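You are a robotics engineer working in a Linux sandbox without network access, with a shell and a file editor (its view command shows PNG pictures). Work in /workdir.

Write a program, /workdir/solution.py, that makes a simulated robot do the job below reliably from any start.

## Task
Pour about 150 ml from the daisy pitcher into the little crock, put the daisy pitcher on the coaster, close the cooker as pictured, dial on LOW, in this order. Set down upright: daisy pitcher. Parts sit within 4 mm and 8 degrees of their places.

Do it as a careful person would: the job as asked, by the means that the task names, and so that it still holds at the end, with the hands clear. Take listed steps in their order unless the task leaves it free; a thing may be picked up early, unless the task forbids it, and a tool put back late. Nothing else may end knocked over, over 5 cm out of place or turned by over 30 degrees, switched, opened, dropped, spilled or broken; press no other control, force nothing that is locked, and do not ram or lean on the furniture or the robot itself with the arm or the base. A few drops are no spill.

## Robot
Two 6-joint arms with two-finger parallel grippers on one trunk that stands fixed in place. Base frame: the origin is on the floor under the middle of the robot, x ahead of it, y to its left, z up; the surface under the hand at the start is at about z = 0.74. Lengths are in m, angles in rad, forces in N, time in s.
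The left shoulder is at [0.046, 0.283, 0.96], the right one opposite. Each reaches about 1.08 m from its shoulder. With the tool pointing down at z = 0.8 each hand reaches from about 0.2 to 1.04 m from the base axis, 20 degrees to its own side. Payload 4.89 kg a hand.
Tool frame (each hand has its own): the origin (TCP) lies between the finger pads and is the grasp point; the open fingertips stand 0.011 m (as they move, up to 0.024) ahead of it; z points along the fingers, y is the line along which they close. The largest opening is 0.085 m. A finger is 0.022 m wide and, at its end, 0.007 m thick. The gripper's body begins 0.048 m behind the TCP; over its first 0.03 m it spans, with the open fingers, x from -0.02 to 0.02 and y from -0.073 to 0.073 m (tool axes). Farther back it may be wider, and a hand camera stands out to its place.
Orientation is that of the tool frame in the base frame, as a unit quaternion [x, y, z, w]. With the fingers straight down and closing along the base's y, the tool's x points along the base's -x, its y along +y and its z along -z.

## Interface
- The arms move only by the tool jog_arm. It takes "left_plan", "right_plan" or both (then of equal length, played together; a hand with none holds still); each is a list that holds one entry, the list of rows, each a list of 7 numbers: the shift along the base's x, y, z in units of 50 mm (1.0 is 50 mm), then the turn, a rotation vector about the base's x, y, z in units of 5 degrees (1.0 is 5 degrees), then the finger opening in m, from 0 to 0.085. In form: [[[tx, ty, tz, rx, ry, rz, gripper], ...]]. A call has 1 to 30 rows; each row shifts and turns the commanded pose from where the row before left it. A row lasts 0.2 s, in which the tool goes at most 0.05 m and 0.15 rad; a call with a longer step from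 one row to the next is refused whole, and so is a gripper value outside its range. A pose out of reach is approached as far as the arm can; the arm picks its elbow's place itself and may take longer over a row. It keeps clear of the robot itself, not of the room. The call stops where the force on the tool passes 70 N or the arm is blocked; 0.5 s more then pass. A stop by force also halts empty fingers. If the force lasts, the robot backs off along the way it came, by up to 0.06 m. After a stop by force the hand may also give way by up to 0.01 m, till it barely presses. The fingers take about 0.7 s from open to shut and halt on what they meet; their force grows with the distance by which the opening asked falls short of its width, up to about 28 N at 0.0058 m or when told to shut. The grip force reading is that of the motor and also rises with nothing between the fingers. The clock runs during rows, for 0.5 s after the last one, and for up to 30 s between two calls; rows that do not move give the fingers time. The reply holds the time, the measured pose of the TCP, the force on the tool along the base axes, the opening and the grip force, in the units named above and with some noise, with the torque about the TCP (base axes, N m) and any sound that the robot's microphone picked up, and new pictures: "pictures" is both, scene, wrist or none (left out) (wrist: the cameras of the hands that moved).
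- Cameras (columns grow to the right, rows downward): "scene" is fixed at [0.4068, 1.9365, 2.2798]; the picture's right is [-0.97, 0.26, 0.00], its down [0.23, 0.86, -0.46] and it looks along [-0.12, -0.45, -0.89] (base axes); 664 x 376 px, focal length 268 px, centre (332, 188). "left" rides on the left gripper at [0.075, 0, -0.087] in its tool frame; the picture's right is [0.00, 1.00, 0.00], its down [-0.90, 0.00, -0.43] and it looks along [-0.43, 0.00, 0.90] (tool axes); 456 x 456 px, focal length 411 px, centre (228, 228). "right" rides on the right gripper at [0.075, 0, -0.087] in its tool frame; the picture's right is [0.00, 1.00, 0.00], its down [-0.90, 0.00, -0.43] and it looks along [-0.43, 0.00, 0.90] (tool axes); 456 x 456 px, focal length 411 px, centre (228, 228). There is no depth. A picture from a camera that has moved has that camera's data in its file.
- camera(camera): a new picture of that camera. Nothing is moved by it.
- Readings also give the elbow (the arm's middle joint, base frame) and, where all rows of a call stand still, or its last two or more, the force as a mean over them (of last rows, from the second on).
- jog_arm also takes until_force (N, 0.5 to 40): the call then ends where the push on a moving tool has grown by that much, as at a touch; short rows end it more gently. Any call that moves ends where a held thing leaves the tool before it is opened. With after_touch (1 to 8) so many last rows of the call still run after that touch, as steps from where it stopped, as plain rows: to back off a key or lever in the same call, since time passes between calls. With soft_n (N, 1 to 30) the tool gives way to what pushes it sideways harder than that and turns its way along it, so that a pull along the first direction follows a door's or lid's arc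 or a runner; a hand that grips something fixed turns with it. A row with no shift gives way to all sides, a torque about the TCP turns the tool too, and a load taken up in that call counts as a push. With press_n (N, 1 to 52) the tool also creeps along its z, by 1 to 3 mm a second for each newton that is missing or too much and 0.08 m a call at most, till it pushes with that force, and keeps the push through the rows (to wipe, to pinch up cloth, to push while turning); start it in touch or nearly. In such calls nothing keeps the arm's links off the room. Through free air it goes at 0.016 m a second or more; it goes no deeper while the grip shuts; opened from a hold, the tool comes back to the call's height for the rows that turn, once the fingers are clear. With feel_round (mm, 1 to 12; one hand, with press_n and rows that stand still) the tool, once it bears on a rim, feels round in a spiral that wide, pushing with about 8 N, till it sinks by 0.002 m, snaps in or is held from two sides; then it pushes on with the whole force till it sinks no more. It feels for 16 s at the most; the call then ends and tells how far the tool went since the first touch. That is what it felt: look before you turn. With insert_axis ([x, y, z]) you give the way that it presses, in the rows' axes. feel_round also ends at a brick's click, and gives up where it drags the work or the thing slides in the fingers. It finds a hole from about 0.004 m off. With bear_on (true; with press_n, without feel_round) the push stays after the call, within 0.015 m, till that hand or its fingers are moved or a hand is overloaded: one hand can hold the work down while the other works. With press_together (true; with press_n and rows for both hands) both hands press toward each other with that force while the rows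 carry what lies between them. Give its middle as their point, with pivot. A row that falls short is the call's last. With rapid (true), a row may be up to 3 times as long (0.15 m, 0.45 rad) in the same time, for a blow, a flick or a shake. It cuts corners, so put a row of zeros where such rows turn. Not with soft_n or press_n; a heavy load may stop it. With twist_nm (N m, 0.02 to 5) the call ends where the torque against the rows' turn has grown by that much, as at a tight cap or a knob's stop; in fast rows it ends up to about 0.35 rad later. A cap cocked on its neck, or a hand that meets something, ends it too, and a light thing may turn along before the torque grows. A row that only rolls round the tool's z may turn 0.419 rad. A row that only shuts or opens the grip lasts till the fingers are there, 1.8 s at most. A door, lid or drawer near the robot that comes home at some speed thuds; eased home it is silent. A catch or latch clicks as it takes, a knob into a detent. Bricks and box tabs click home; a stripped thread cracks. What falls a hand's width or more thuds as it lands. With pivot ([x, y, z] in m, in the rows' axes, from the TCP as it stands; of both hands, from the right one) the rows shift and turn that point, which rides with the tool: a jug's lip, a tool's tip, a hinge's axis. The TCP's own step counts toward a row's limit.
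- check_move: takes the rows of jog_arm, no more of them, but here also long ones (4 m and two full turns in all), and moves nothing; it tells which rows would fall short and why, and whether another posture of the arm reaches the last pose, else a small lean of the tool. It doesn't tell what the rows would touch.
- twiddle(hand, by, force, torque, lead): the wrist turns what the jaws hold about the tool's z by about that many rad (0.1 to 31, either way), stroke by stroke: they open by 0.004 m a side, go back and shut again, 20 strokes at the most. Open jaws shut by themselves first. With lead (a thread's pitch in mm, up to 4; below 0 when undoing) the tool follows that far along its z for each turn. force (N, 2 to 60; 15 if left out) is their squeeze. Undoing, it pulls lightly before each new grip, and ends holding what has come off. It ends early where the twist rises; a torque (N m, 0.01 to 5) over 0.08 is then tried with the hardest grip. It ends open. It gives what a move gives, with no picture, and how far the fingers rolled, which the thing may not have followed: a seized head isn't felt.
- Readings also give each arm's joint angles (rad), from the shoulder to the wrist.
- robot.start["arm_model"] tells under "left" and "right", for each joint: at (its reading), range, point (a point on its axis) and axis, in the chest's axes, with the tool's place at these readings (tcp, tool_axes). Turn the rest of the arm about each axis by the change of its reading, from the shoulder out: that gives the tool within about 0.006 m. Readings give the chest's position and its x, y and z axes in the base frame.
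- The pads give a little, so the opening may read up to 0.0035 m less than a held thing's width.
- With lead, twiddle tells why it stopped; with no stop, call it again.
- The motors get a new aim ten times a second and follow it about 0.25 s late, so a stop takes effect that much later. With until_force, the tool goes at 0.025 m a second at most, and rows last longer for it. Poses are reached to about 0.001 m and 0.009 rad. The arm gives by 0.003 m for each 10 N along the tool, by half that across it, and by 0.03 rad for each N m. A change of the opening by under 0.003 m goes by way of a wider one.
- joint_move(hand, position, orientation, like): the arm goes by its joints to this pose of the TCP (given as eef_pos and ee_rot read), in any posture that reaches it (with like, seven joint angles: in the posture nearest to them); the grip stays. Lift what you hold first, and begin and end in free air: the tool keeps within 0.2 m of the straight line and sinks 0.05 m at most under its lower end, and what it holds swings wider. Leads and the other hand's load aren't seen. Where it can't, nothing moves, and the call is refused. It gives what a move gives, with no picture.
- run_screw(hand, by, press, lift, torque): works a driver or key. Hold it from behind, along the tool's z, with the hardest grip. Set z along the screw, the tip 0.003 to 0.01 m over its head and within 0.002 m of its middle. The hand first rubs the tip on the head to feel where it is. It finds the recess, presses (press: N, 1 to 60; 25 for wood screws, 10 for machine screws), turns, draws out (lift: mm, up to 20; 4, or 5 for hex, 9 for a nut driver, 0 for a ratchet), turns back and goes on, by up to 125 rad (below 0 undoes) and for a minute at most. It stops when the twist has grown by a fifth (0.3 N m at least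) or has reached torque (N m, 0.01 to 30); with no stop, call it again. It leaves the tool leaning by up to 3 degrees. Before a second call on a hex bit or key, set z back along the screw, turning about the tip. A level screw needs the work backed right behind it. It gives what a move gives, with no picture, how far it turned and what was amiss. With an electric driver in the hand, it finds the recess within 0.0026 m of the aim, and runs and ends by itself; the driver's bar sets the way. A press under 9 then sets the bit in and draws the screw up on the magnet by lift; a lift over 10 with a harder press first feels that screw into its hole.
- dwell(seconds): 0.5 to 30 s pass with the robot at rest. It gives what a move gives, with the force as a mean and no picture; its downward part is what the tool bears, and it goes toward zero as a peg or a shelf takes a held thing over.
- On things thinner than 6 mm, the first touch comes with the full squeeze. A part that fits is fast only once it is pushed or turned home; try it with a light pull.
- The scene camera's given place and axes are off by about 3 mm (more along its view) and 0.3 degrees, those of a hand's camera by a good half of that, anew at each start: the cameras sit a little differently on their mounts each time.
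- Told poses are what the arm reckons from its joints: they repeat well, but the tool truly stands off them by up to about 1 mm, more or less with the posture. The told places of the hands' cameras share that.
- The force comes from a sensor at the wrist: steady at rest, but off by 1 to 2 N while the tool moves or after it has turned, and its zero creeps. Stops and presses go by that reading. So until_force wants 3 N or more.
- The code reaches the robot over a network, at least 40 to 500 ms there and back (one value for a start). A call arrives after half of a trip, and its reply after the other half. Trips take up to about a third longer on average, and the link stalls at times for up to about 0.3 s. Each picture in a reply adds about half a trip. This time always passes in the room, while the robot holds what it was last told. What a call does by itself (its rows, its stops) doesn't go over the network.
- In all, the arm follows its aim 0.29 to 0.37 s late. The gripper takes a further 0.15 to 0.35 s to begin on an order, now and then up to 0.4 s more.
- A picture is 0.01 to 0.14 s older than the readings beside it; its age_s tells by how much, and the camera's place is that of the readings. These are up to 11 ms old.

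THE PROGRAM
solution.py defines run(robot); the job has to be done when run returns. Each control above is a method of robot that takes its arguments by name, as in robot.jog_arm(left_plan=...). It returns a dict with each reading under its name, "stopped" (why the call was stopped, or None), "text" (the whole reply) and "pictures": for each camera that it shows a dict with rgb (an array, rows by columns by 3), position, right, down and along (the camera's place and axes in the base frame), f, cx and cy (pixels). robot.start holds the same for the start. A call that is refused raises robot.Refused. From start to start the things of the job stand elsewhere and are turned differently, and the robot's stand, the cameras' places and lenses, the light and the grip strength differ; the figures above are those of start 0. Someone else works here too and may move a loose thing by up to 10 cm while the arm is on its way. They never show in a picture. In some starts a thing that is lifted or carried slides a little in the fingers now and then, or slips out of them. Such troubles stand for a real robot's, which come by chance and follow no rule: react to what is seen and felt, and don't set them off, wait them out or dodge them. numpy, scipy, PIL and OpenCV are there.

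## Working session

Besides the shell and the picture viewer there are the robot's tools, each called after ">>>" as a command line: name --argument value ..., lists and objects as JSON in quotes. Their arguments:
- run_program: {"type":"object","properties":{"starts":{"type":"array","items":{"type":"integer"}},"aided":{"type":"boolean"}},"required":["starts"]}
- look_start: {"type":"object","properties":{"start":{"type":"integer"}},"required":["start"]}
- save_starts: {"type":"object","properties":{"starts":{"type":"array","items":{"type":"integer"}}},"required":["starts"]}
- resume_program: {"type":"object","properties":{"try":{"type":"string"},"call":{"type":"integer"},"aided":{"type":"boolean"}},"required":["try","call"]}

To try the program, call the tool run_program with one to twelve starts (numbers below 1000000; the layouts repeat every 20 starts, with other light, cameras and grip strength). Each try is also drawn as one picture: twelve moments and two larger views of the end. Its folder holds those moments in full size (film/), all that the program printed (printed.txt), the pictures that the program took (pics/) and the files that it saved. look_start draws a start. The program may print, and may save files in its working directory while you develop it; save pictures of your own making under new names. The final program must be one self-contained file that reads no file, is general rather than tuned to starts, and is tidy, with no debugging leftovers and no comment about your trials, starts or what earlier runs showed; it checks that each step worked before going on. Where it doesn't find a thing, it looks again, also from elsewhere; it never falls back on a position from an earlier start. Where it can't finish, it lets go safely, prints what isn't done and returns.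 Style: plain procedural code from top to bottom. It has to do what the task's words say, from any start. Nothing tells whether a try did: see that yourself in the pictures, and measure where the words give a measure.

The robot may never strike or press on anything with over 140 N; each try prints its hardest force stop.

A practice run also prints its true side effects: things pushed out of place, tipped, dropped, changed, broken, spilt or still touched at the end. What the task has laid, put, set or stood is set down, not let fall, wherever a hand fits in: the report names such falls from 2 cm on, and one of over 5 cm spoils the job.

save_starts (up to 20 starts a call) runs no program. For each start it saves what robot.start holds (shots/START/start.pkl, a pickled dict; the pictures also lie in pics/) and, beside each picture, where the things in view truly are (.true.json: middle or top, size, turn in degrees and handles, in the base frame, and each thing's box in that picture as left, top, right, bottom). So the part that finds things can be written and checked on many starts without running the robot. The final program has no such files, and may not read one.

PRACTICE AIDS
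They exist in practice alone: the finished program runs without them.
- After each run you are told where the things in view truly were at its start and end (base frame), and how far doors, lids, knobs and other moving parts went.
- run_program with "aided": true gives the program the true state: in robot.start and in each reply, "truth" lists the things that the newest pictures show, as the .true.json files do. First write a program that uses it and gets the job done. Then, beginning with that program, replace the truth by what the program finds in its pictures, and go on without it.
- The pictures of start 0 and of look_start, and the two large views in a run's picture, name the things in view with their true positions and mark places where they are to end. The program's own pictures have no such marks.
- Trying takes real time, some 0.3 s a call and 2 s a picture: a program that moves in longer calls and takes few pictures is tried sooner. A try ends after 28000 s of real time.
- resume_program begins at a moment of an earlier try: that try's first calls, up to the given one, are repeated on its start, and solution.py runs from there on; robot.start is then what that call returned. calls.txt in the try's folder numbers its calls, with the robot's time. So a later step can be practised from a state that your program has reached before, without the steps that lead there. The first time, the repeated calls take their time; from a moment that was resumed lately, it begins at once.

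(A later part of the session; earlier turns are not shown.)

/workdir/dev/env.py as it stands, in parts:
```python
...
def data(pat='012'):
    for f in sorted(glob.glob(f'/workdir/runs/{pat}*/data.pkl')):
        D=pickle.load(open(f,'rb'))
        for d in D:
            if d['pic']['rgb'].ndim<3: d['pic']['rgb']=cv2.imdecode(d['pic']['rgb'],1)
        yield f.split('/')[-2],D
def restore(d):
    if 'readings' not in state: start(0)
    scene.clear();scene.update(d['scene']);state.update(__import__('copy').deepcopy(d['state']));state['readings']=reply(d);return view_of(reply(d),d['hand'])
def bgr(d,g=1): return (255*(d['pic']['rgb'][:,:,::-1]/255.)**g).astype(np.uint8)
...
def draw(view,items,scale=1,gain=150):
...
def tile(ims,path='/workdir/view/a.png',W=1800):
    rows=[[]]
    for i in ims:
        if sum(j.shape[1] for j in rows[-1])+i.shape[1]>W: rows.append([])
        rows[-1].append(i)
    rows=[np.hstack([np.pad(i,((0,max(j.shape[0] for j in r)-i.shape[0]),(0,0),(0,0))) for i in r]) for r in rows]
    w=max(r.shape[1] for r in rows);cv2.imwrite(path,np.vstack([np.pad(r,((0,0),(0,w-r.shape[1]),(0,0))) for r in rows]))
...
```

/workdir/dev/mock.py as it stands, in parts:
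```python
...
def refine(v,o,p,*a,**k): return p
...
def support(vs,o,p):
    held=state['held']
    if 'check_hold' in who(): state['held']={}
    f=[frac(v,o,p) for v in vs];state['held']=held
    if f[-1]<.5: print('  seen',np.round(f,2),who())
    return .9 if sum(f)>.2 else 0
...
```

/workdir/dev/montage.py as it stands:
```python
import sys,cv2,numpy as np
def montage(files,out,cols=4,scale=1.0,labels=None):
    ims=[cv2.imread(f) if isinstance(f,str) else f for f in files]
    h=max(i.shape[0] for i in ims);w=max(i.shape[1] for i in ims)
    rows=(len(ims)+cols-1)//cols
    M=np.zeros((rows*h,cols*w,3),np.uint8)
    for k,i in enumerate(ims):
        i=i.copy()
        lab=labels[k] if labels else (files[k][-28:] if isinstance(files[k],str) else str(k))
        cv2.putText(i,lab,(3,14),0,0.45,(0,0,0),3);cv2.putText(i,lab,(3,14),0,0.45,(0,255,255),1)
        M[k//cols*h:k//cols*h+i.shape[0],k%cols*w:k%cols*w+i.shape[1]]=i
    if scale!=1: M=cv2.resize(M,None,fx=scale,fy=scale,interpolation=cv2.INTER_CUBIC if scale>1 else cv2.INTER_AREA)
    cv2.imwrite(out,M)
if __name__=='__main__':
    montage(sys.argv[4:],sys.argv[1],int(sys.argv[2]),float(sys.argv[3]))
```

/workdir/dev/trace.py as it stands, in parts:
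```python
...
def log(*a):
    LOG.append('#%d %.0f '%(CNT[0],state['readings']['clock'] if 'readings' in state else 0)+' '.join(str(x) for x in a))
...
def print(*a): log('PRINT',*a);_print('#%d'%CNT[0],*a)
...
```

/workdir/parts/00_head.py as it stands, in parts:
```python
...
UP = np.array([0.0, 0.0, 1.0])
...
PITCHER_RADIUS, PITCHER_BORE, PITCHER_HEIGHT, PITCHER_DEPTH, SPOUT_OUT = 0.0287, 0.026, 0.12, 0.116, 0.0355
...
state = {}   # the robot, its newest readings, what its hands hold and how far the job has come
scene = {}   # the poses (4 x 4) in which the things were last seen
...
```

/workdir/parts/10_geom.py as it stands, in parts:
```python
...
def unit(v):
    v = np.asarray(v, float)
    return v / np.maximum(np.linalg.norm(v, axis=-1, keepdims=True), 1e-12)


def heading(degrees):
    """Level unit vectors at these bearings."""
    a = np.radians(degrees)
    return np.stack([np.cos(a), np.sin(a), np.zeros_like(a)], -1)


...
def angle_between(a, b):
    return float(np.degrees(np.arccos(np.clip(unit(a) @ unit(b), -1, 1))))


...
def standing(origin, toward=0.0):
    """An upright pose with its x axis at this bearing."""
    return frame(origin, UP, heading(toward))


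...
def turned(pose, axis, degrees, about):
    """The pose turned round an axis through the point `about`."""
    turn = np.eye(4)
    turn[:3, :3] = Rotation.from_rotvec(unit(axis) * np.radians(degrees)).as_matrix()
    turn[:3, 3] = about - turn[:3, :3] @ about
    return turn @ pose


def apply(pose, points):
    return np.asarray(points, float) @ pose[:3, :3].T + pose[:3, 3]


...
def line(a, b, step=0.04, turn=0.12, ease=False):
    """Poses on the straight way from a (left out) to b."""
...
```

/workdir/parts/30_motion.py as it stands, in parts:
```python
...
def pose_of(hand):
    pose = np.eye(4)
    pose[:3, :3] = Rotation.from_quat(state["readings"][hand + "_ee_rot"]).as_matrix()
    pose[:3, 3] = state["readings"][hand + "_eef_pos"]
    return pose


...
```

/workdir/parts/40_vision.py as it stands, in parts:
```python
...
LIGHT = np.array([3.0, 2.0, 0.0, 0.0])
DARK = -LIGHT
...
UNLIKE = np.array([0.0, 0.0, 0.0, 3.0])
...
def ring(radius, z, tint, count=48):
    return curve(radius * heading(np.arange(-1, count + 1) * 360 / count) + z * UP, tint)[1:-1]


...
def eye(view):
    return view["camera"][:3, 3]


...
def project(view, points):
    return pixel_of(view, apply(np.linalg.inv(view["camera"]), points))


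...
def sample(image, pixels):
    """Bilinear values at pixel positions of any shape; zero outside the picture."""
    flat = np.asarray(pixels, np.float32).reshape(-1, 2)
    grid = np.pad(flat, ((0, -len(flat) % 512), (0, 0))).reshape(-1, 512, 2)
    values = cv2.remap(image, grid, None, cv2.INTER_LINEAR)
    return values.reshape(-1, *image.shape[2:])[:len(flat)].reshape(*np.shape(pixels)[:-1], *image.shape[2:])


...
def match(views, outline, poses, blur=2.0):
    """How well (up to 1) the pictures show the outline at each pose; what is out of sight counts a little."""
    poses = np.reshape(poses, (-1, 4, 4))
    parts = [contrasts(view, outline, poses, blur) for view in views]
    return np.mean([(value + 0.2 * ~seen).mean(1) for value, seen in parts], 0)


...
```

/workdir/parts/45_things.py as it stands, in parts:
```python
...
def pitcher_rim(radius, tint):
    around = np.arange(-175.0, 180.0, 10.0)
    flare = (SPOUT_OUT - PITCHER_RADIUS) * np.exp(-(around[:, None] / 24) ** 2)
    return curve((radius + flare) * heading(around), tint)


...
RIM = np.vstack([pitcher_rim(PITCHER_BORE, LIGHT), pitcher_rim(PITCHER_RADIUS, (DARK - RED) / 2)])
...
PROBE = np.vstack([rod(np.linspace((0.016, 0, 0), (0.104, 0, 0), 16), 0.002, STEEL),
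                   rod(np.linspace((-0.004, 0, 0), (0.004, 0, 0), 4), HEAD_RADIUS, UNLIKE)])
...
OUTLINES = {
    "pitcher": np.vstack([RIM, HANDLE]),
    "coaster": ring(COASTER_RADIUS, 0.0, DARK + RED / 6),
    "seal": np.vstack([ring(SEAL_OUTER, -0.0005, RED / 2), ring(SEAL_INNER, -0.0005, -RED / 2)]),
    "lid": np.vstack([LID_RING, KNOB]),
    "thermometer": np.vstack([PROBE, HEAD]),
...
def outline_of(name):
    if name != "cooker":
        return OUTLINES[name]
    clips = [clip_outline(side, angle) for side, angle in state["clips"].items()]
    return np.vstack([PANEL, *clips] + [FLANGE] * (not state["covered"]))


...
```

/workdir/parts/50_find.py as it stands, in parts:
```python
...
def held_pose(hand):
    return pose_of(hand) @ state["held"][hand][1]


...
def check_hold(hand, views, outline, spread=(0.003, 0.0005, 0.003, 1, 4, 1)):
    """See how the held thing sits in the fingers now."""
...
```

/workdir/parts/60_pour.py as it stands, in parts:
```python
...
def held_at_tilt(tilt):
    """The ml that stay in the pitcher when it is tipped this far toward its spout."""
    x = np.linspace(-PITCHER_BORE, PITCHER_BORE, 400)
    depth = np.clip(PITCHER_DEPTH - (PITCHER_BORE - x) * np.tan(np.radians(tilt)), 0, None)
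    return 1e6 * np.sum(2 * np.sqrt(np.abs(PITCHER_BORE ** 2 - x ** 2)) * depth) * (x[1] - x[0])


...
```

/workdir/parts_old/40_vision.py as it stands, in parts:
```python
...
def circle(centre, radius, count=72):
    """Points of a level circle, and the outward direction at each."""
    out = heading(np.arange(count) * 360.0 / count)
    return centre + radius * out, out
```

View /workdir/view/a.png

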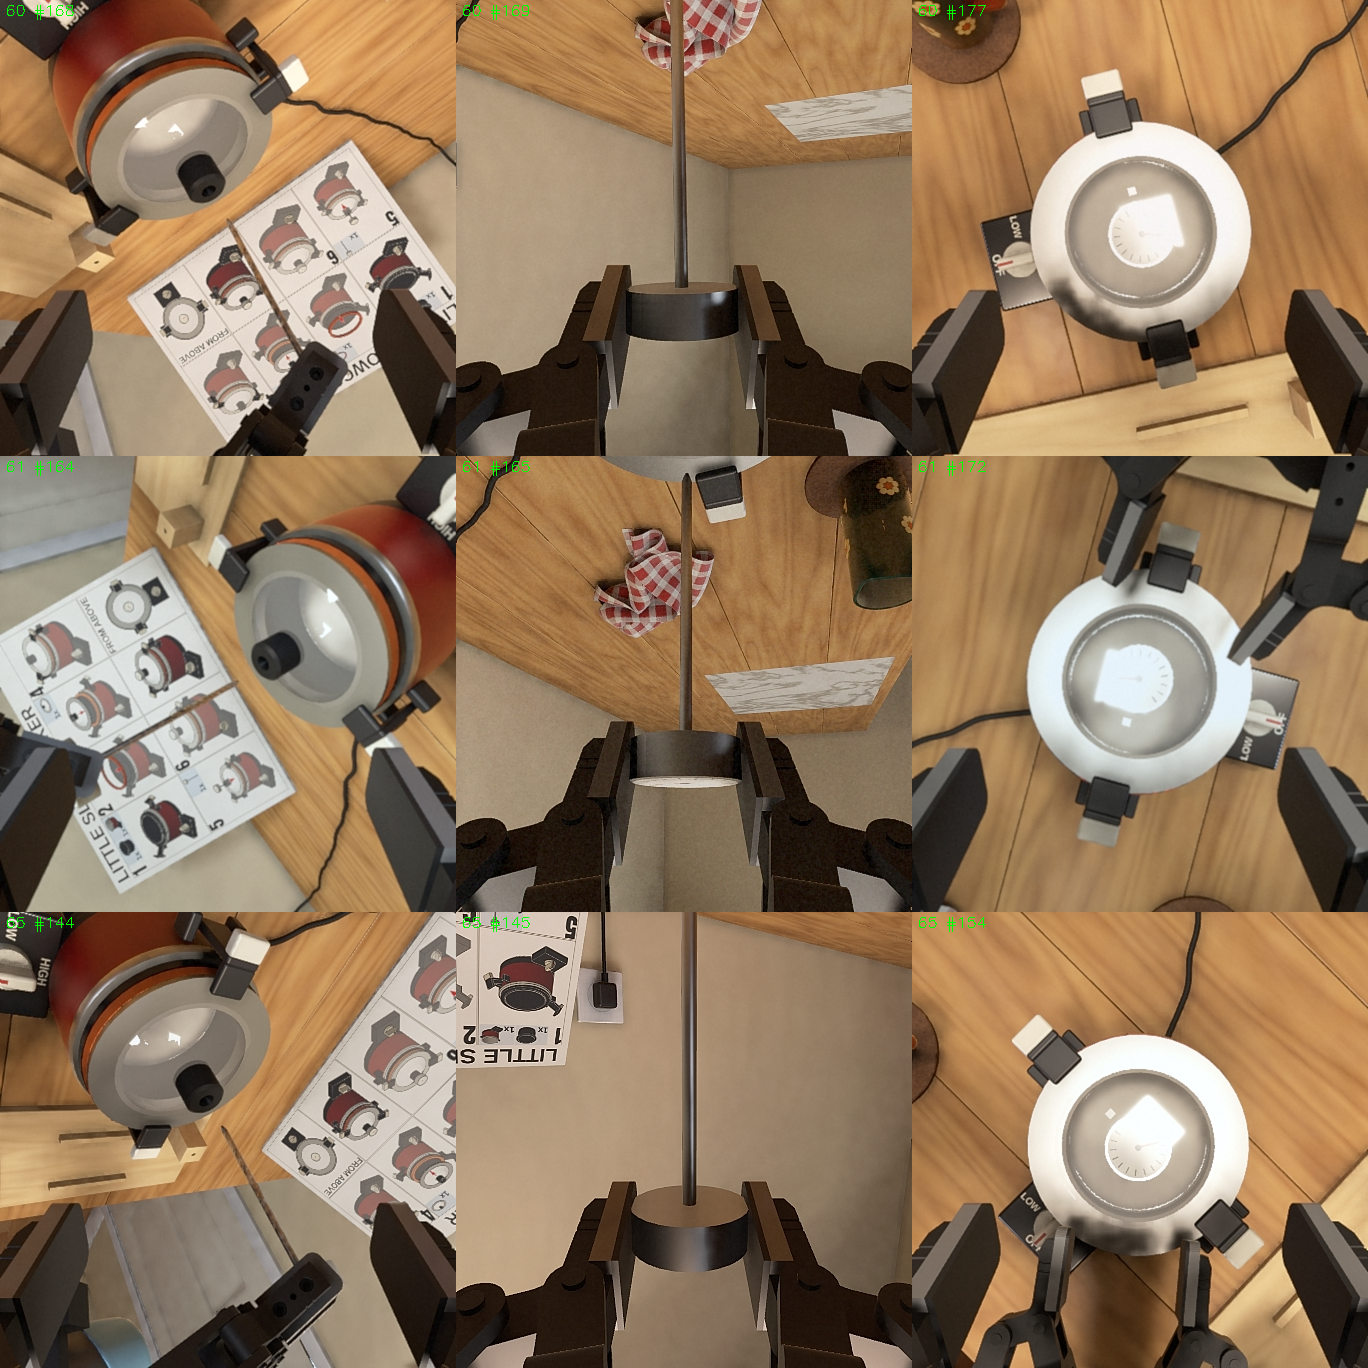

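```bash
cd /workdir && cat > /tmp/v.py <<'E'
exec(open('/workdir/dev/env.py').read())
ims=[]
for n,D in data('015'):
    for i,d in enumerate(D):
        if 'is_home' in d['label']:
            a=restore(D[i-2]);L=scene['lid'];o=restore(D[i-1]);h=D[i-1]['hand']
            p0=held_pose(h);check_hold(h,[o,a],PROBE);p=held_pose(h)
            t=D[i-1]['truth']['dial thermometer'];print(t, apply(p0,[.053,0,0]),apply(p,[.053,0,0]))
            im=draw(a,[(PROBE,p),(OUTLINES['lid'],L)],3)
            c=project(a,np.array(t['centre']));cv2.circle(im,tuple(int(x) for x in (c+.5)*3),4,(0,0,255),1)
            c=project(a,apply(p,[.1,0,0]))*3;x,y=np.clip(c-300,0,1368-600).astype(int)
            ims.append(im[y:y+600,x:x+600])
            break
tile(ims,W=1800)
E
python3 /tmp/v.py
```

```text
{'name': 'dial thermometer', 'centre': [0.719, 0.101, 0.979], 'size': [0.034, 0.034, 0.117], 'yaw': 96.0, 'tilt': 2, 'foot_top_z': [0.92, 1.038], 'n': 169} [0.7178 0.103  0.9789] [0.7214 0.103  0.9783]
{'name': 'dial thermometer', 'centre': [0.648, -0.11, 0.979], 'size': [0.034, 0.034, 0.117], 'yaw': 126.0, 'tilt': 1, 'foot_top_z': [0.92, 1.038], 'n': 165} [ 0.6472 -0.1102  0.9783] [ 0.6517 -0.1085  0.9801]
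{'name': 'dial thermometer', 'centre': [0.682, -0.004, 0.978], 'size': [0.034, 0.034, 0.117], 'yaw': 85.0, 'tilt': 1, 'foot_top_z': [0.919, 1.037], 'n': 145} [ 0.6833 -0.0046  0.9787] [ 0.6842 -0.005   0.9755]
```

View /workdir/view/a.png

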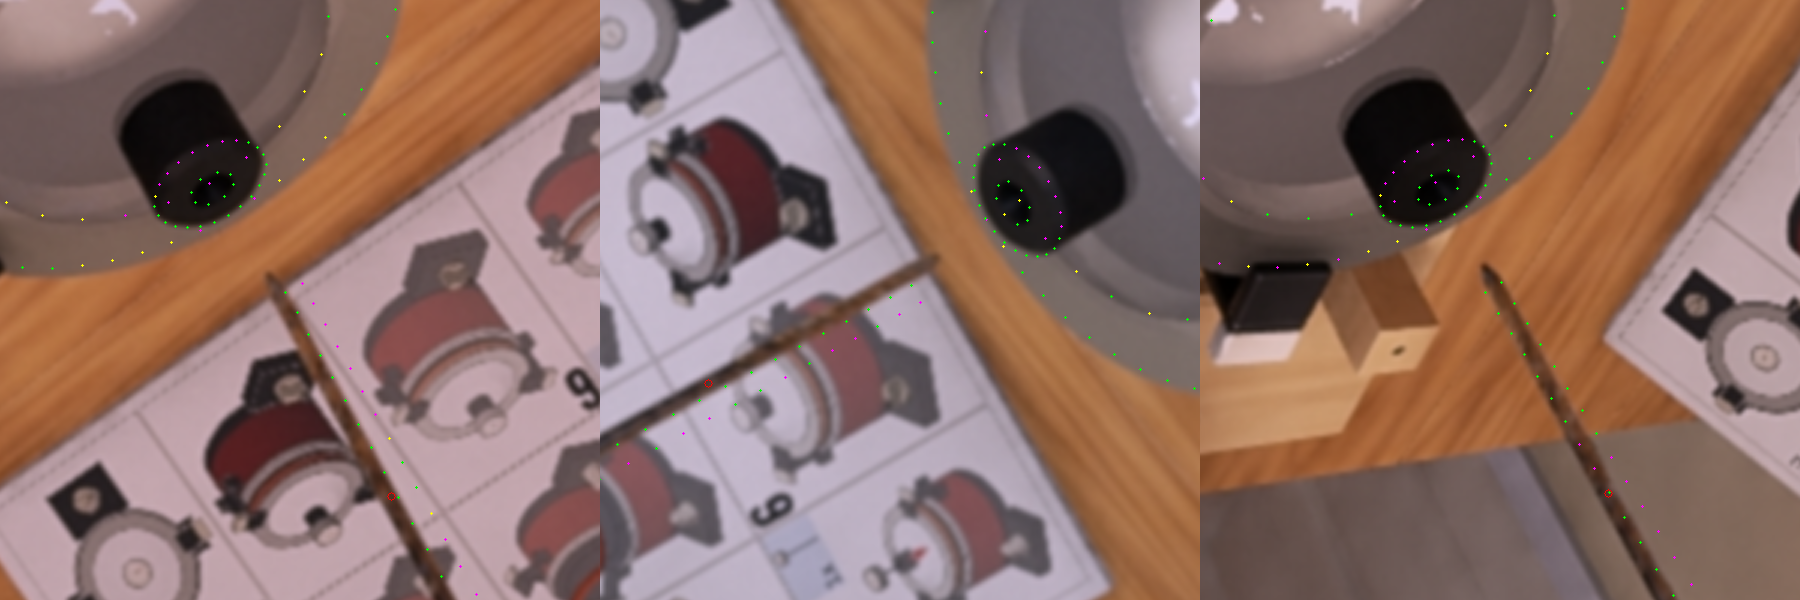

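```bash
cd /workdir && cat > /tmp/v.py <<'E'
exec(open('/workdir/dev/env.py').read())
ims=[]
for n,D in data('015'):
    for i,d in enumerate(D):
        if d['label'].endswith('lay_on_crock'):
            a=restore(D[i-1]);o=restore(d);h=d['hand'];nm=state['held'][h][0]
            p=held_pose(h)
            ims+=[draw(o,[(OUTLINES[nm],p)]),draw(a,[(OUTLINES[nm],p),(outline_of('cooker'),scene['cooker'])])]
tile(ims,W=1830)
E
python3 /tmp/v.py
```

```text
(no output)
```

View /workdir/view/a.png

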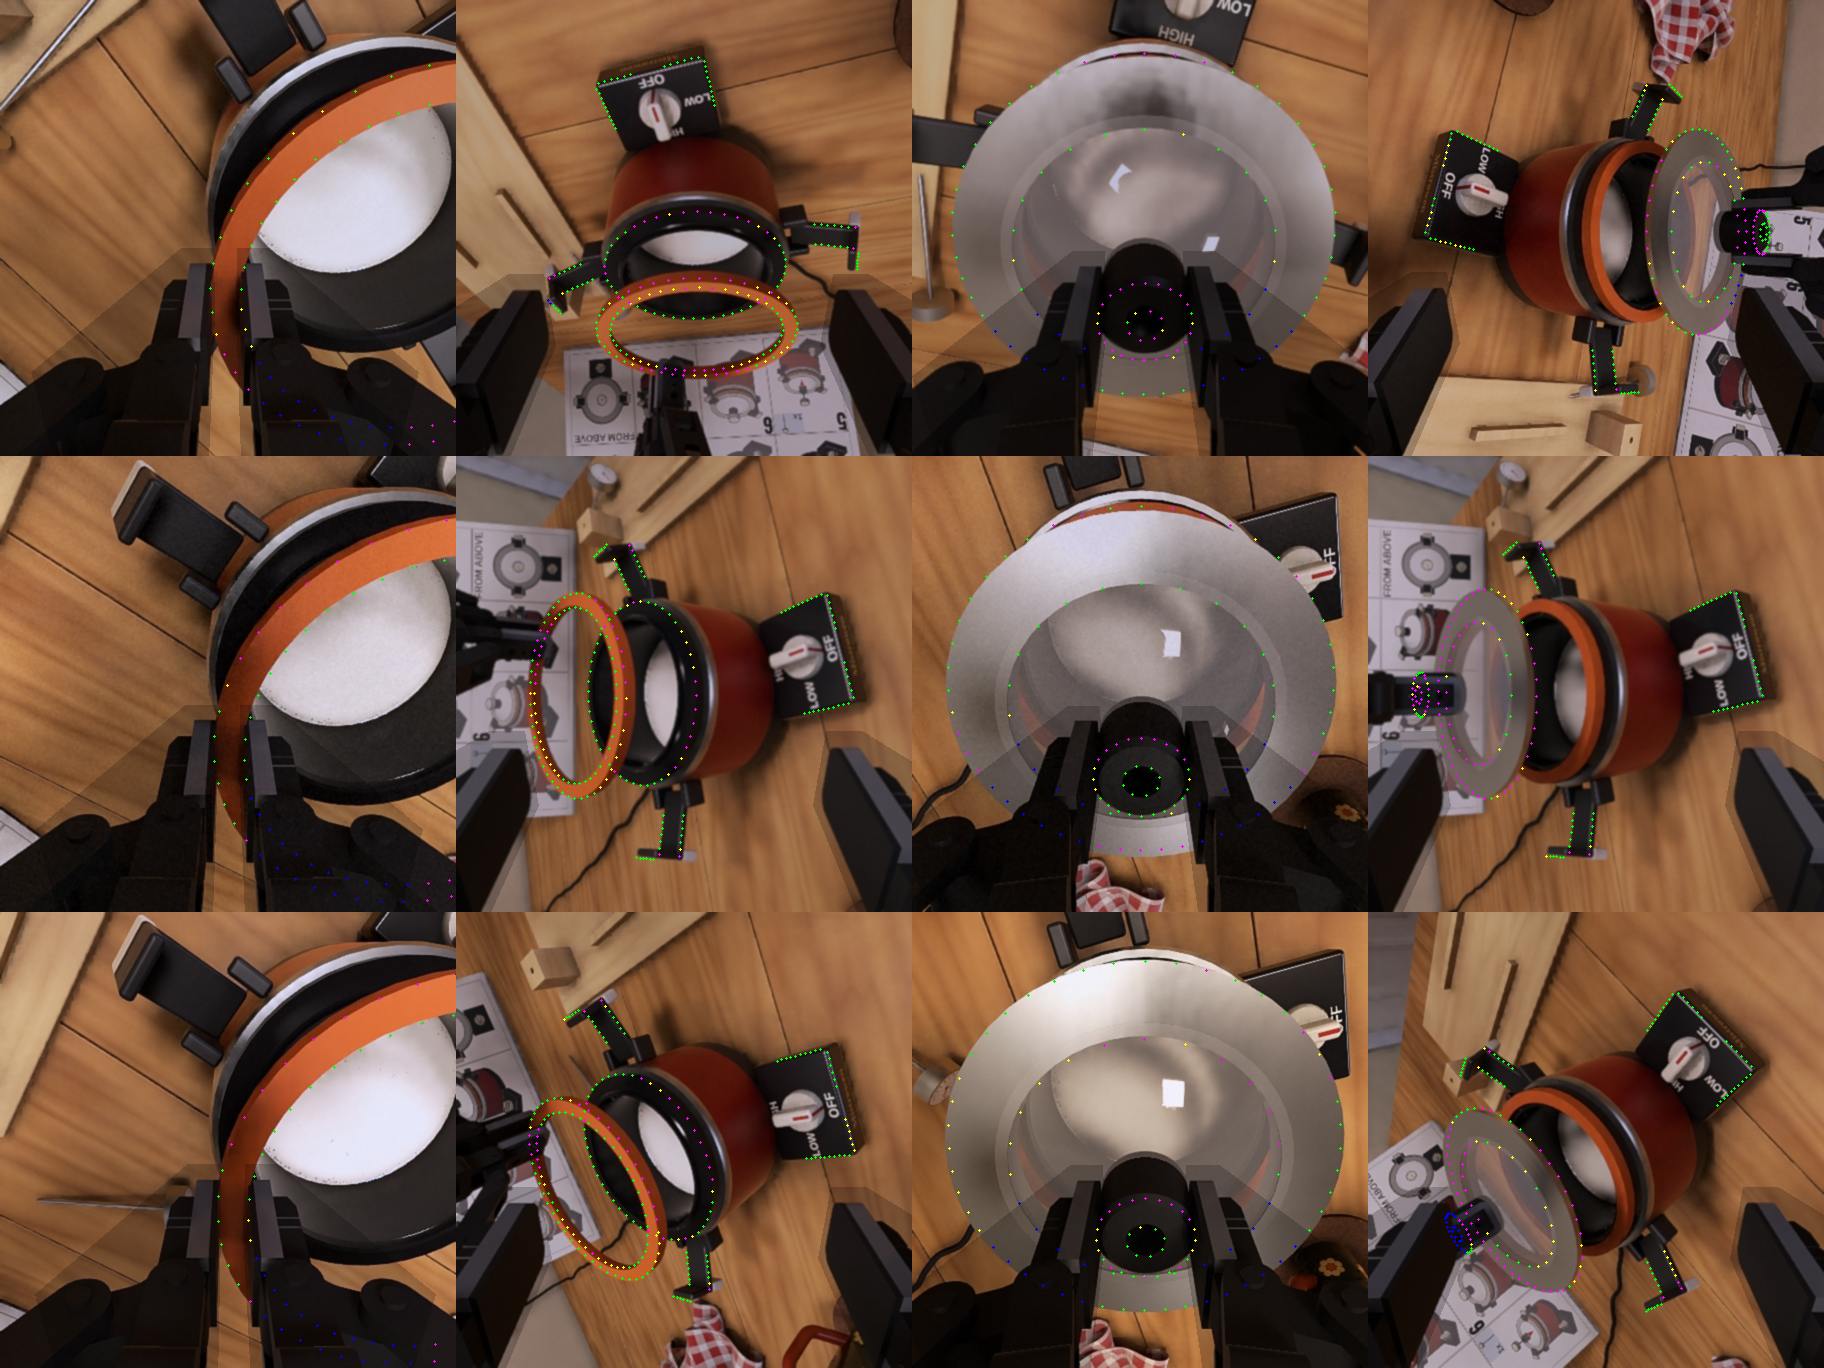

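```bash
cd /workdir && export OMP_NUM_THREADS=1 OPENBLAS_NUM_THREADS=1 && cat > /tmp/v.py <<'E'
exec(open('/workdir/dev/env.py').read())
ims=[]
print([(t,round(held_at_tilt(t))) for t in (77,79,80,81,82,83,84,85,86)])
SHORE=ring(PITCHER_BORE,0.0,3*UNLIKE,72)
def insp(hand,view):
    pitcher=held_pose(hand)
    pitcher=refine([view],RIM,pitcher,(.003,.003,.003,0,0,2),blur=12.,rounds=20)
    tool=pose_of(hand)
    pts=[apply(turned(pitcher,tool[:3,1],t,pitcher[:3,3]),[0,0,-z]) for t in np.arange(-8,8.1,.5) for z in np.arange(.01,PITCHER_DEPTH,.002)]
    poses=np.array([standing(p) for p in pts])
    m=match([view],SHORE,poses,3.)
    tries=[refine([view],SHORE,p,(.0007,.0007,.002,0,0,0),blur=3.) for p in poses[np.argsort(-m)[:4]]]
    mm=match([view],SHORE,tries,1.5);s=tries[np.argmax(mm)]
    ax=pitcher[:3,3]-s[:3,3]
    return pitcher,s,ax,mm
for n,D in data('015'):
    for d in D:
        if 'milk_in_hand' in d['label'] or d['label'].endswith('stand_pitcher'):
            v=restore(d);h=d['hand'];t=time.time();p,s,ax,mm=insp(h,v)
            T=d['truth']['daisy pitcher']
            print(n[-2:],d['n'],d['label'][-8:],'ml %.0f'%(1e6*np.pi*PITCHER_BORE**2*(PITCHER_DEPTH-np.linalg.norm(ax))),'axis in tool',np.degrees([np.arctan2(*(ax@pose_of(h)[:3,:3]*[-1,1,-1])[[0,2]]),np.arcsin(unit(ax)@pose_of(h)[:3,1])]).round(1),'tilt %.1f true %s'%(angle_between(ax,UP),T.get('tilt',0)),mm.round(2))
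            im=bgr(d,.7);c=project(v,s[:3,3]);im=cv2.resize(im,None,fx=2,fy=2,interpolation=cv2.INTER_CUBIC)
            for q in project(v,apply(s,SHORE[::2,:3])): cv2.circle(im,tuple(int(x) for x in (q+.5)*2),1,(0,255,0),-1)
            x,y=np.clip(c*2-150,0,612).astype(int);ims.append(im[y:y+300,x:x+300] if np.linalg.norm(ax)>.06 else cv2.resize(im[412:,200:700],(300,300)))
tile(ims,W=1830)
E
python3 /tmp/v.py
```

```text
[(77, 54), (79, 43), (80, 38), (81, 32), (82, 27), (83, 22), (84, 18), (85, 14), (86, 10)]
60 33 _pitcher ml 72 axis in tool [-6.6 -0.6] tilt 3.4 true 0 [0.64 0.62 0.62 0.62]
60 58 _in_hand ml 181 axis in tool [-27.2   0.1] tilt 0.8 true 0 [0.87 0.87 0.87 0.87]
60 65 _in_hand ml -3 axis in tool [-23.6   0.7] tilt 1.2 true 2 [0.75 0.82 0.79 0.75]
60 73 _pitcher ml 47 axis in tool [-22.6   1.1] tilt 1.5 true 2 [0.6  0.64 0.6  0.64]
61 35 _in_hand ml 181 axis in tool [-35.2  -0.5] tilt 1.0 true 1 [0.98 0.98 0.98 0.98]
61 42 _in_hand ml -7 axis in tool [-36.5  -0.2] tilt 1.3 true 1 [0.93 0.95 0.93 0.93]
61 46 _pitcher ml 8 axis in tool [-50.6   1.9] tilt 2.4 true 12 [0.44 0.45 0.45 0.44]
61 64 _in_hand ml 18 axis in tool [-27.8   0.2] tilt 0.2 true 0 [0.88 0.88 0.88 0.88]
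61 72 _pitcher ml 25 axis in tool [-27.8  -0.4] tilt 0.8 true 1 [0.84 0.83 0.84 0.84]
62 36 _in_hand ml 181 axis in tool [-27.2  -0.3] tilt 0.5 true 1 [0.89 0.89 0.89 0.89]
62 43 _in_hand ml 23 axis in tool [-27.6   0.1] tilt 1.8 true 2 [0.93 0.93 0.92 0.92]
62 47 _pitcher ml 23 axis in tool [-27.6   0.1] tilt 1.2 true 1 [0.93 0.93 0.93 0.93]
62 69 _in_hand ml 23 axis in tool [-27.8   0.1] tilt 0.3 true 0 [0.92 0.92 0.9  0.92]
62 73 _pitcher ml 21 axis in tool [-27.8   0. ] tilt 1.4 true 2 [0.89 0.89 0.89 0.89]
62 93 _in_hand ml 21 axis in tool [-28.   -0.2] tilt 0.6 true 1 [0.9  0.91 0.9  0.9 ]
62 97 _pitcher ml 21 axis in tool [-27.7  -0.1] tilt 1.6 true 2 [0.87 0.88 0.88 0.87]
62 118 _in_hand ml 9 axis in tool [-27.5   0.3] tilt 0.7 true 0 [0.87 0.87 0.87 0.88]
62 124 _in_hand ml 14 axis in tool [-27.4   0.3] tilt 4.2 true 5 [0.91 0.91 0.91 0.91]
62 128 _pitcher ml 12 axis in tool [-27.5   0.4] tilt 4.1 true 5 [0.93 0.93 0.93 0.93]
62 151 _in_hand ml -3 axis in tool [-28.    0.6] tilt 0.3 true 1 [0.88 0.88 0.87 0.88]
62 155 _pitcher ml 22 axis in tool [-21.    0.1] tilt 4.6 true 3 [0.77 0.77 0.78 0.78]
65 39 _in_hand ml 180 axis in tool [-27.5   0. ] tilt 0.5 true 0 [0.87 0.87 0.87 0.87]
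65 46 _in_hand ml 21 axis in tool [-27.4   0.2] tilt 2.8 true 4 [0.77 0.77 0.84 0.8 ]
65 54 _pitcher ml 18 axis in tool [-28.    0.1] tilt 3.0 true 3 [0.95 0.95 0.95 0.95]
```

View /workdir/view/a.png

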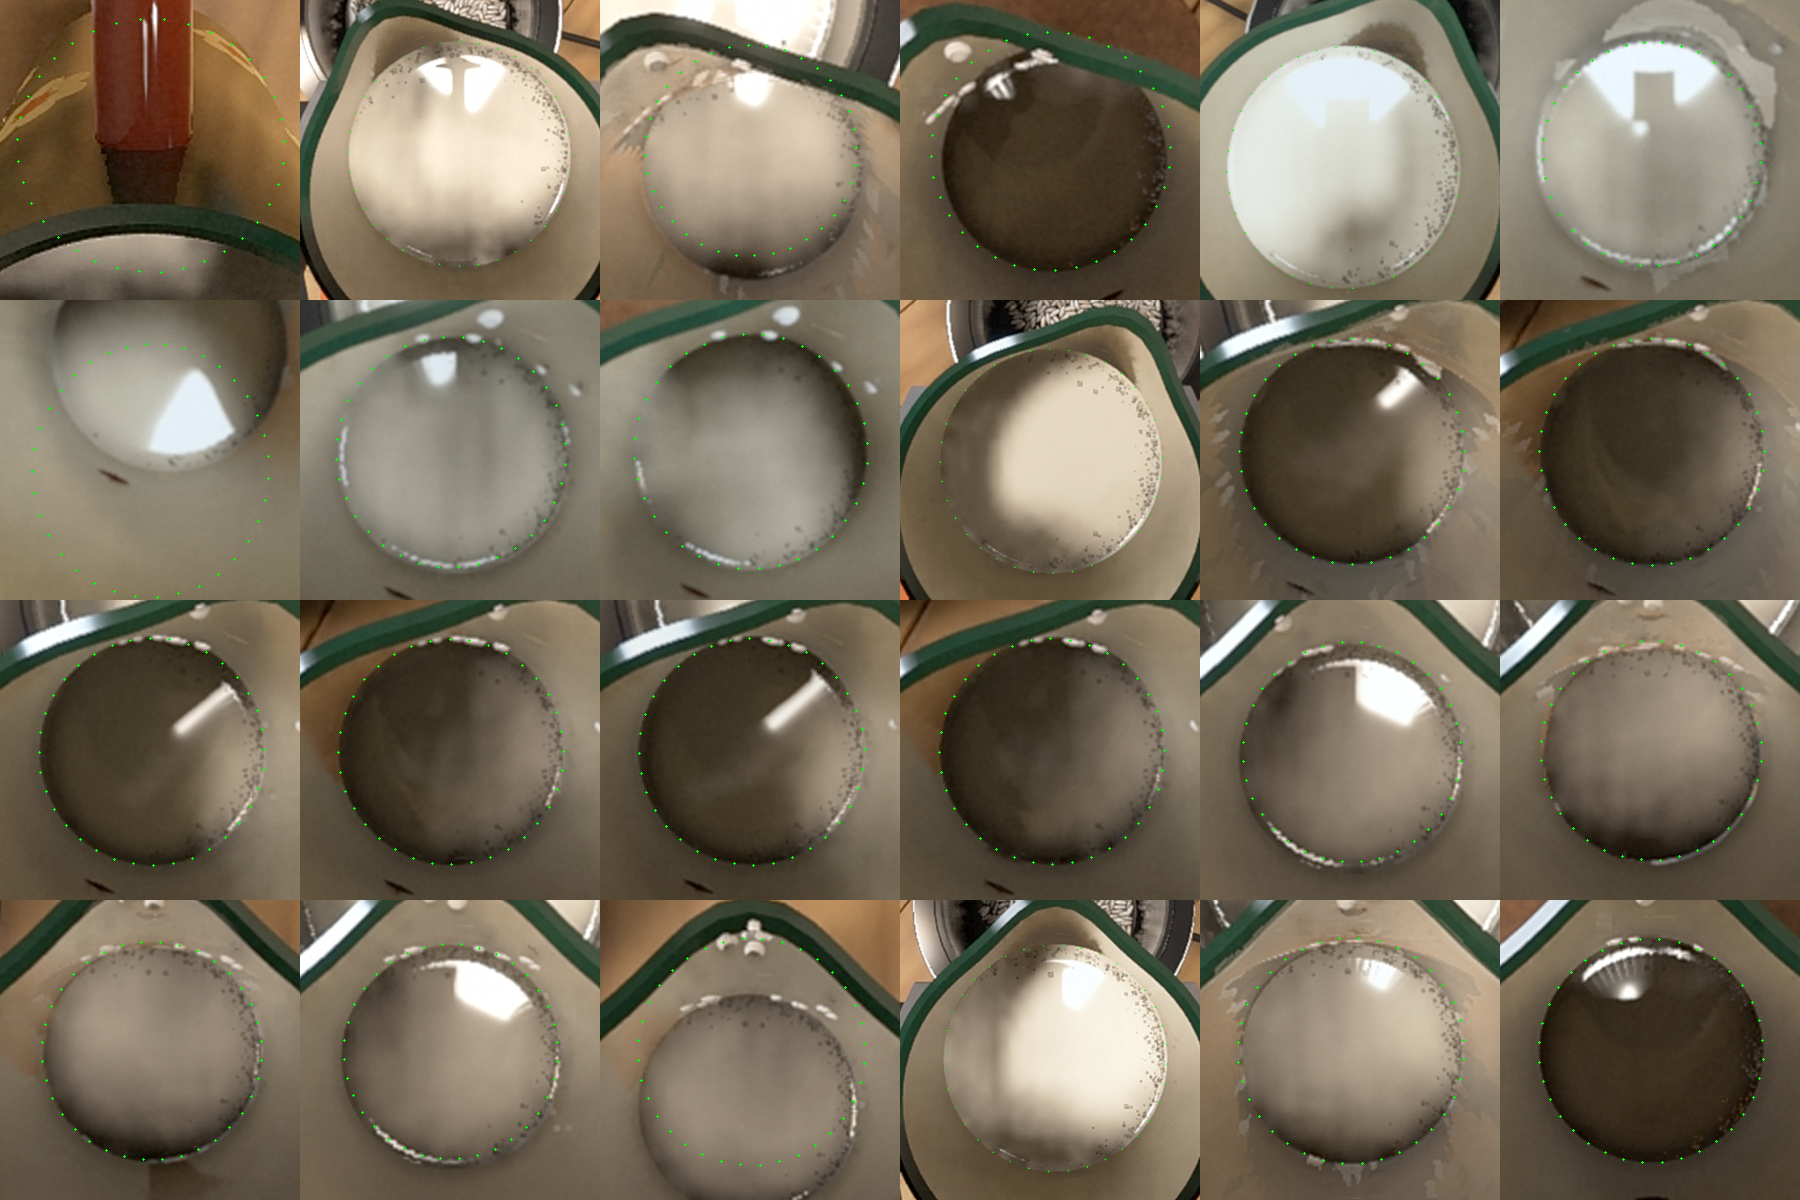

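```bash
cd /workdir && export OMP_NUM_THREADS=1 OPENBLAS_NUM_THREADS=1 && cat > /tmp/v.py <<'E'
exec(open('/workdir/dev/env.py').read())
def insp(hand,view,pitcher,tint,k,blur):
    SHORE=ring(PITCHER_BORE,0.0,tint,72)
    mouth = np.zeros(view["colours"].shape[:2], np.float32)
    cv2.fillPoly(mouth, [np.int32(project(view, apply(pitcher, pitcher_rim(PITCHER_BORE - 0.001, LIGHT)[:, :3])))], 1.0)
    dull = cv2.morphologyEx(view["colours"][..., :3], cv2.MORPH_OPEN, cv2.getStructuringElement(cv2.MORPH_ELLIPSE,(k,k)))
    view=dict(view, colours=np.dstack([np.log(dull+.05), mouth]))
    tool=pose_of(hand)
    pts=np.vstack([apply(turned(pitcher,tool[:3,1],t,pitcher[:3,3]),-np.arange(.01,PITCHER_DEPTH,.0015)[:,None]*UP) for t in np.arange(-15,15.1,.5)])
    poses=np.tile(np.eye(4),(len(pts),1,1));poses[:,:3,3]=pts
    m=match([view],SHORE,poses,3.)
    s=refine([view],SHORE,poses[m.argmax()],(.0005,.0005,.0015,0,0,0),blur=blur)
    return pitcher[:3,3]-s[:3,3],support([view],SHORE,s)
for n,D in data('015'):
    for d in D:
        if 'milk_in_hand' in d['label'] or d['label'].endswith('stand_pitcher'):
            v=restore(d);h=d['hand'];t=time.time()
            p=refine([v],RIM,held_pose(h),(.003,.003,.003,0,0,2),blur=12.,rounds=20)
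            o=''
            for tint,k,b in ((2*UNLIKE,7,3),(UNLIKE,7,3),(UNLIKE,9,3),(UNLIKE+DARK/4,7,3)):
                ax,m=insp(h,v,p,tint,k,b)
                o+=' | %4.0f %5.1f %.2f'%(1e6*np.pi*PITCHER_BORE**2*(PITCHER_DEPTH-np.linalg.norm(ax)),np.degrees(np.arctan2(*(ax@pose_of(h)[:3,:3]*[-1,1,-1])[[0,2]])),m)
            print(n[-2:],'%3d'%d['n'],o)
E
python3 /tmp/v.py
```

```text
60  33  |  154 -23.9 0.83 |  153 -24.0 0.69 |  176 -13.9 0.78 |  174 -14.9 0.76
60  58  |  169 -31.4 0.78 |  169 -31.4 0.62 |  169 -31.5 0.62 |  181 -26.9 0.60
60  65  |   -4 -27.2 0.69 |    2 -25.8 0.61 |   -2 -26.5 0.66 |   14 -25.8 0.51
60  73  |   -5 -27.2 0.83 |   -7 -26.8 0.77 |   -4 -26.8 0.78 |   -7 -26.8 0.74
61  35  |  182 -35.1 0.87 |  182 -35.0 0.73 |  182 -35.1 0.69 |  182 -35.0 0.65
61  42  |    5 -36.3 0.87 |    5 -36.3 0.73 |    4 -36.4 0.73 |    3 -36.4 0.62
61  46  |    7 -36.7 0.88 |    4 -36.6 0.72 |    4 -36.6 0.72 |   10 -36.5 0.75
61  64  |   20 -27.9 0.85 |   19 -28.0 0.67 |   19 -28.0 0.67 |   24 -28.0 0.68
61  72  |   24 -28.0 0.85 |   24 -28.0 0.74 |   24 -28.0 0.74 |   25 -28.0 0.73
62  36  |  181 -27.3 0.75 |  181 -27.3 0.61 |  181 -27.1 0.54 |  182 -27.1 0.59
62  43  |   13 -28.2 0.86 |   14 -28.2 0.79 |   14 -28.2 0.78 |   14 -28.2 0.81
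62  47  |   -6 -28.2 0.88 |   -3 -28.3 0.71 |   -3 -28.3 0.70 |   17 -28.2 0.89
62  69  |   19 -28.0 0.90 |   19 -28.0 0.82 |   19 -28.0 0.80 |   19 -28.0 0.84
62  73  |   16 -28.1 0.90 |   18 -28.1 0.81 |   18 -28.1 0.80 |   18 -28.1 0.85
62  93  |   18 -28.2 0.87 |   19 -28.2 0.79 |   20 -28.2 0.79 |   19 -28.2 0.81
62  97  |   17 -28.1 0.91 |   17 -28.1 0.82 |   17 -28.1 0.82 |   17 -28.1 0.87
62 118  |   35 -28.1 0.83 |   -4 -27.7 0.67 |   -2 -27.7 0.67 |   32 -28.1 0.73
62 124  |    9 -27.6 0.91 |    7 -27.8 0.79 |    7 -27.7 0.80 |    7 -27.8 0.85
62 128  |    8 -27.6 0.89 |    8 -27.6 0.76 |    7 -27.7 0.75 |    8 -27.6 0.83
62 151  |   14 -28.3 0.81 |   13 -28.3 0.66 |   13 -28.4 0.65 |   14 -28.3 0.72
62 155  |   14 -28.2 0.83 |   13 -28.2 0.68 |   13 -28.2 0.68 |   13 -28.2 0.76
65  39  |  181 -27.2 0.74 |  181 -27.2 0.59 |  181 -27.3 0.55 |  181 -27.1 0.57
65  46  |    3 -28.7 0.81 |   -2 -28.7 0.66 |    3 -28.6 0.64 |   20 -27.5 0.72
65  54  |   21 -27.9 0.99 |   19 -27.9 0.96 |   19 -27.9 0.96 |   19 -27.9 0.98
```

```bash
cd /workdir && export OMP_NUM_THREADS=1 OPENBLAS_NUM_THREADS=1 && cat > /tmp/v.py <<'E'
exec(open('/workdir/dev/env.py').read())
ims=[]
for n,D in data('015'):
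    g=None
    for d in D:
        if 'take' in d['label']: g=None
        if g is None and d['state']['held']: g=list(d['state']['held'].values())[0][1]
        if 'milk_in_hand' in d['label'] and (n[-2:],d['n']) not in(('62',93),('62',69)):
            v=restore(d);h=d['hand'];p=refine([v],RIM,pose_of(h)@g,(.003,.003,.003,0,0,2),blur=12.,rounds=20)
            dep=np.arange(.015,.125,.0005);A=np.arange(0,360,1.)
            X=PITCHER_BORE*heading(A)[None]-dep[:,None,None]*UP
            im=sample(bgr(d,.7).astype(np.float32),project(v,apply(p,X))).astype(np.uint8)
            im=cv2.resize(im,(450,330))
            for ml in (0,30,60,180): y=int(((PITCHER_DEPTH-ml/2123.7)-.015)/.0005*1.5);cv2.line(im,(0,y),(12,y),(0,255,0));cv2.line(im,(220,y),(230,y),(0,255,0))
            cv2.putText(im,n[-2:]+' #%d'%d['n'],(5,15),0,.5,(0,255,0),1);ims.append(im)
tile(ims)
E
python3 /tmp/v.py
```

```text
Traceback (most recent call last):
  File "/tmp/v.py", line 7, in <module>
    if g is None and d['state']['held']: g=list(d['state']['held'].values())[0][1]
                     ~~~~~~~~~~^^^^^^^^
KeyError: 'held'
```

View /workdir/view/a.png

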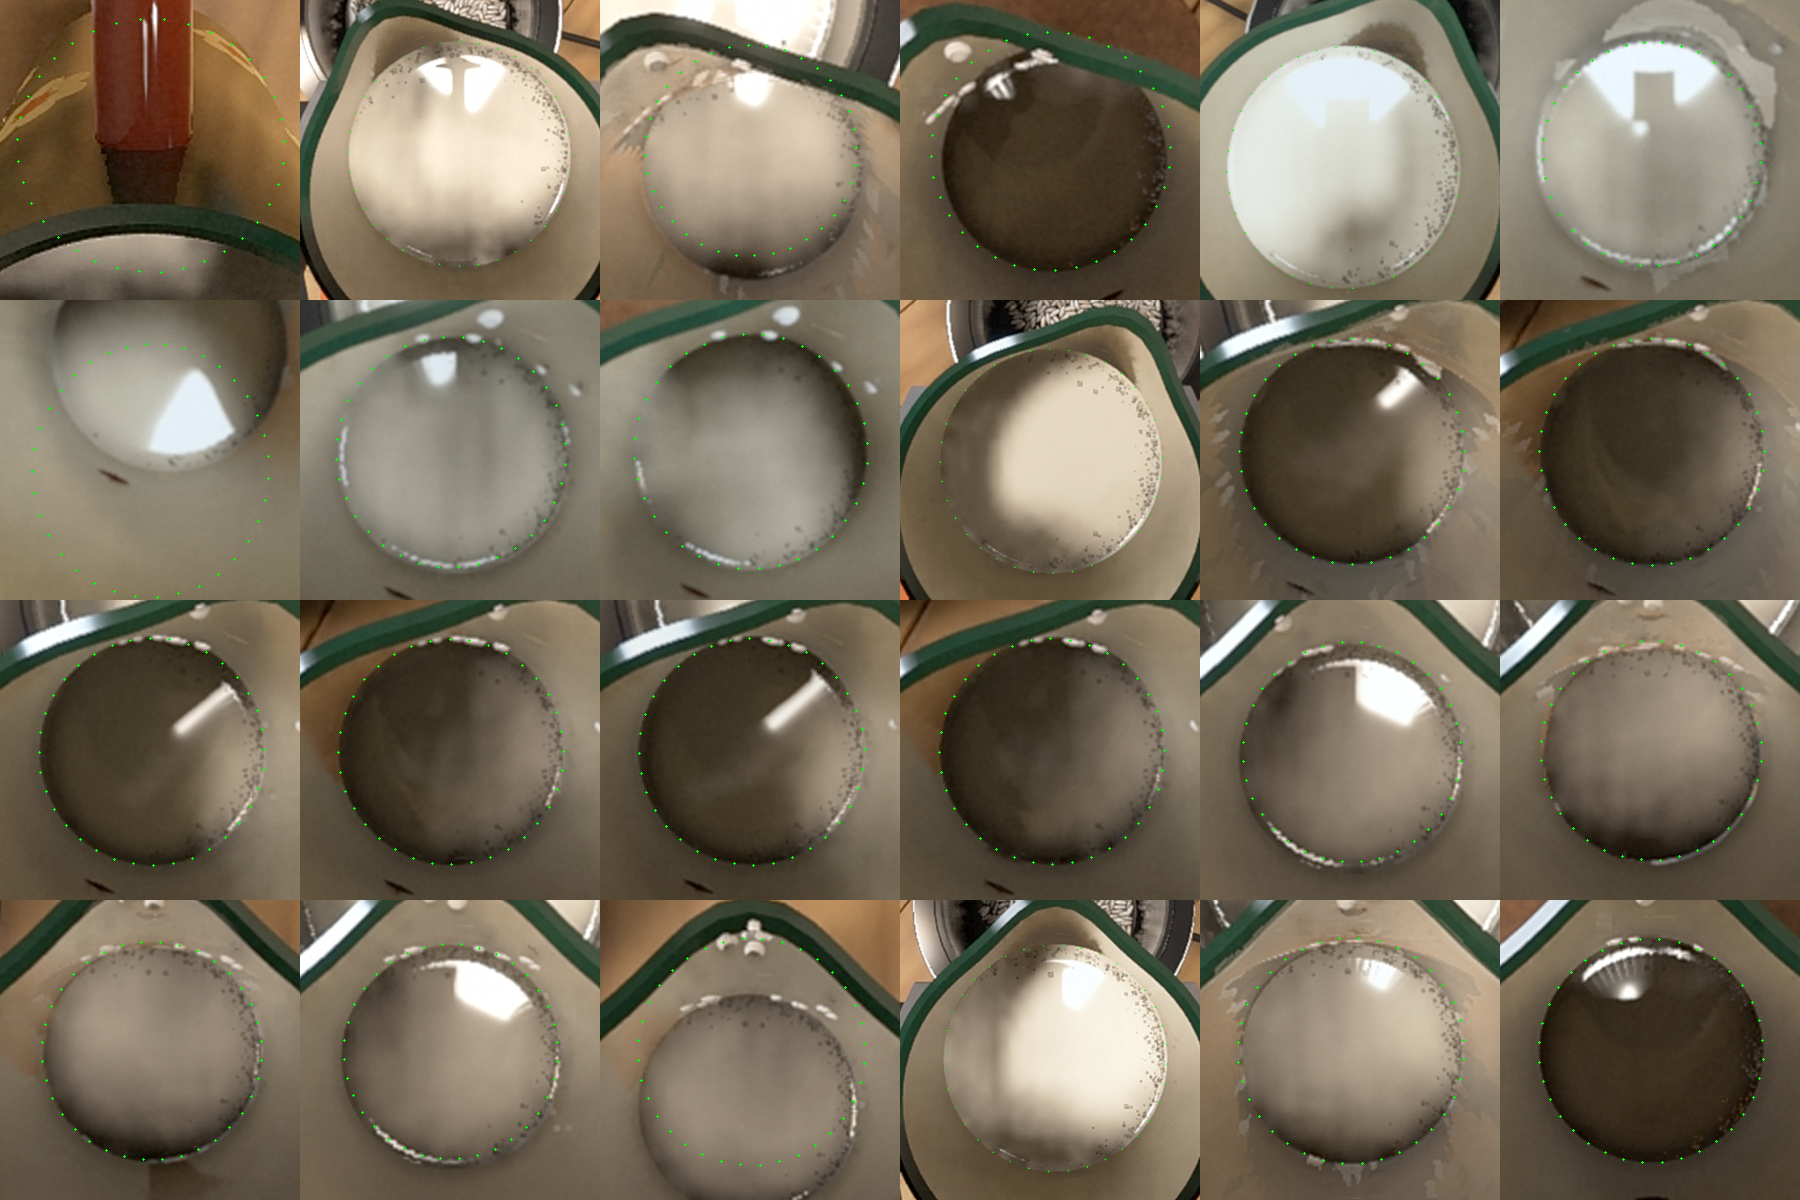

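```bash
cd /workdir && export OMP_NUM_THREADS=1 OPENBLAS_NUM_THREADS=1 && sed -i "s/and d\['state'\]\['held'\]:/and d['state'].get('held'):/" /tmp/v.py && python3 /tmp/v.py
```

```text
(no output)
```

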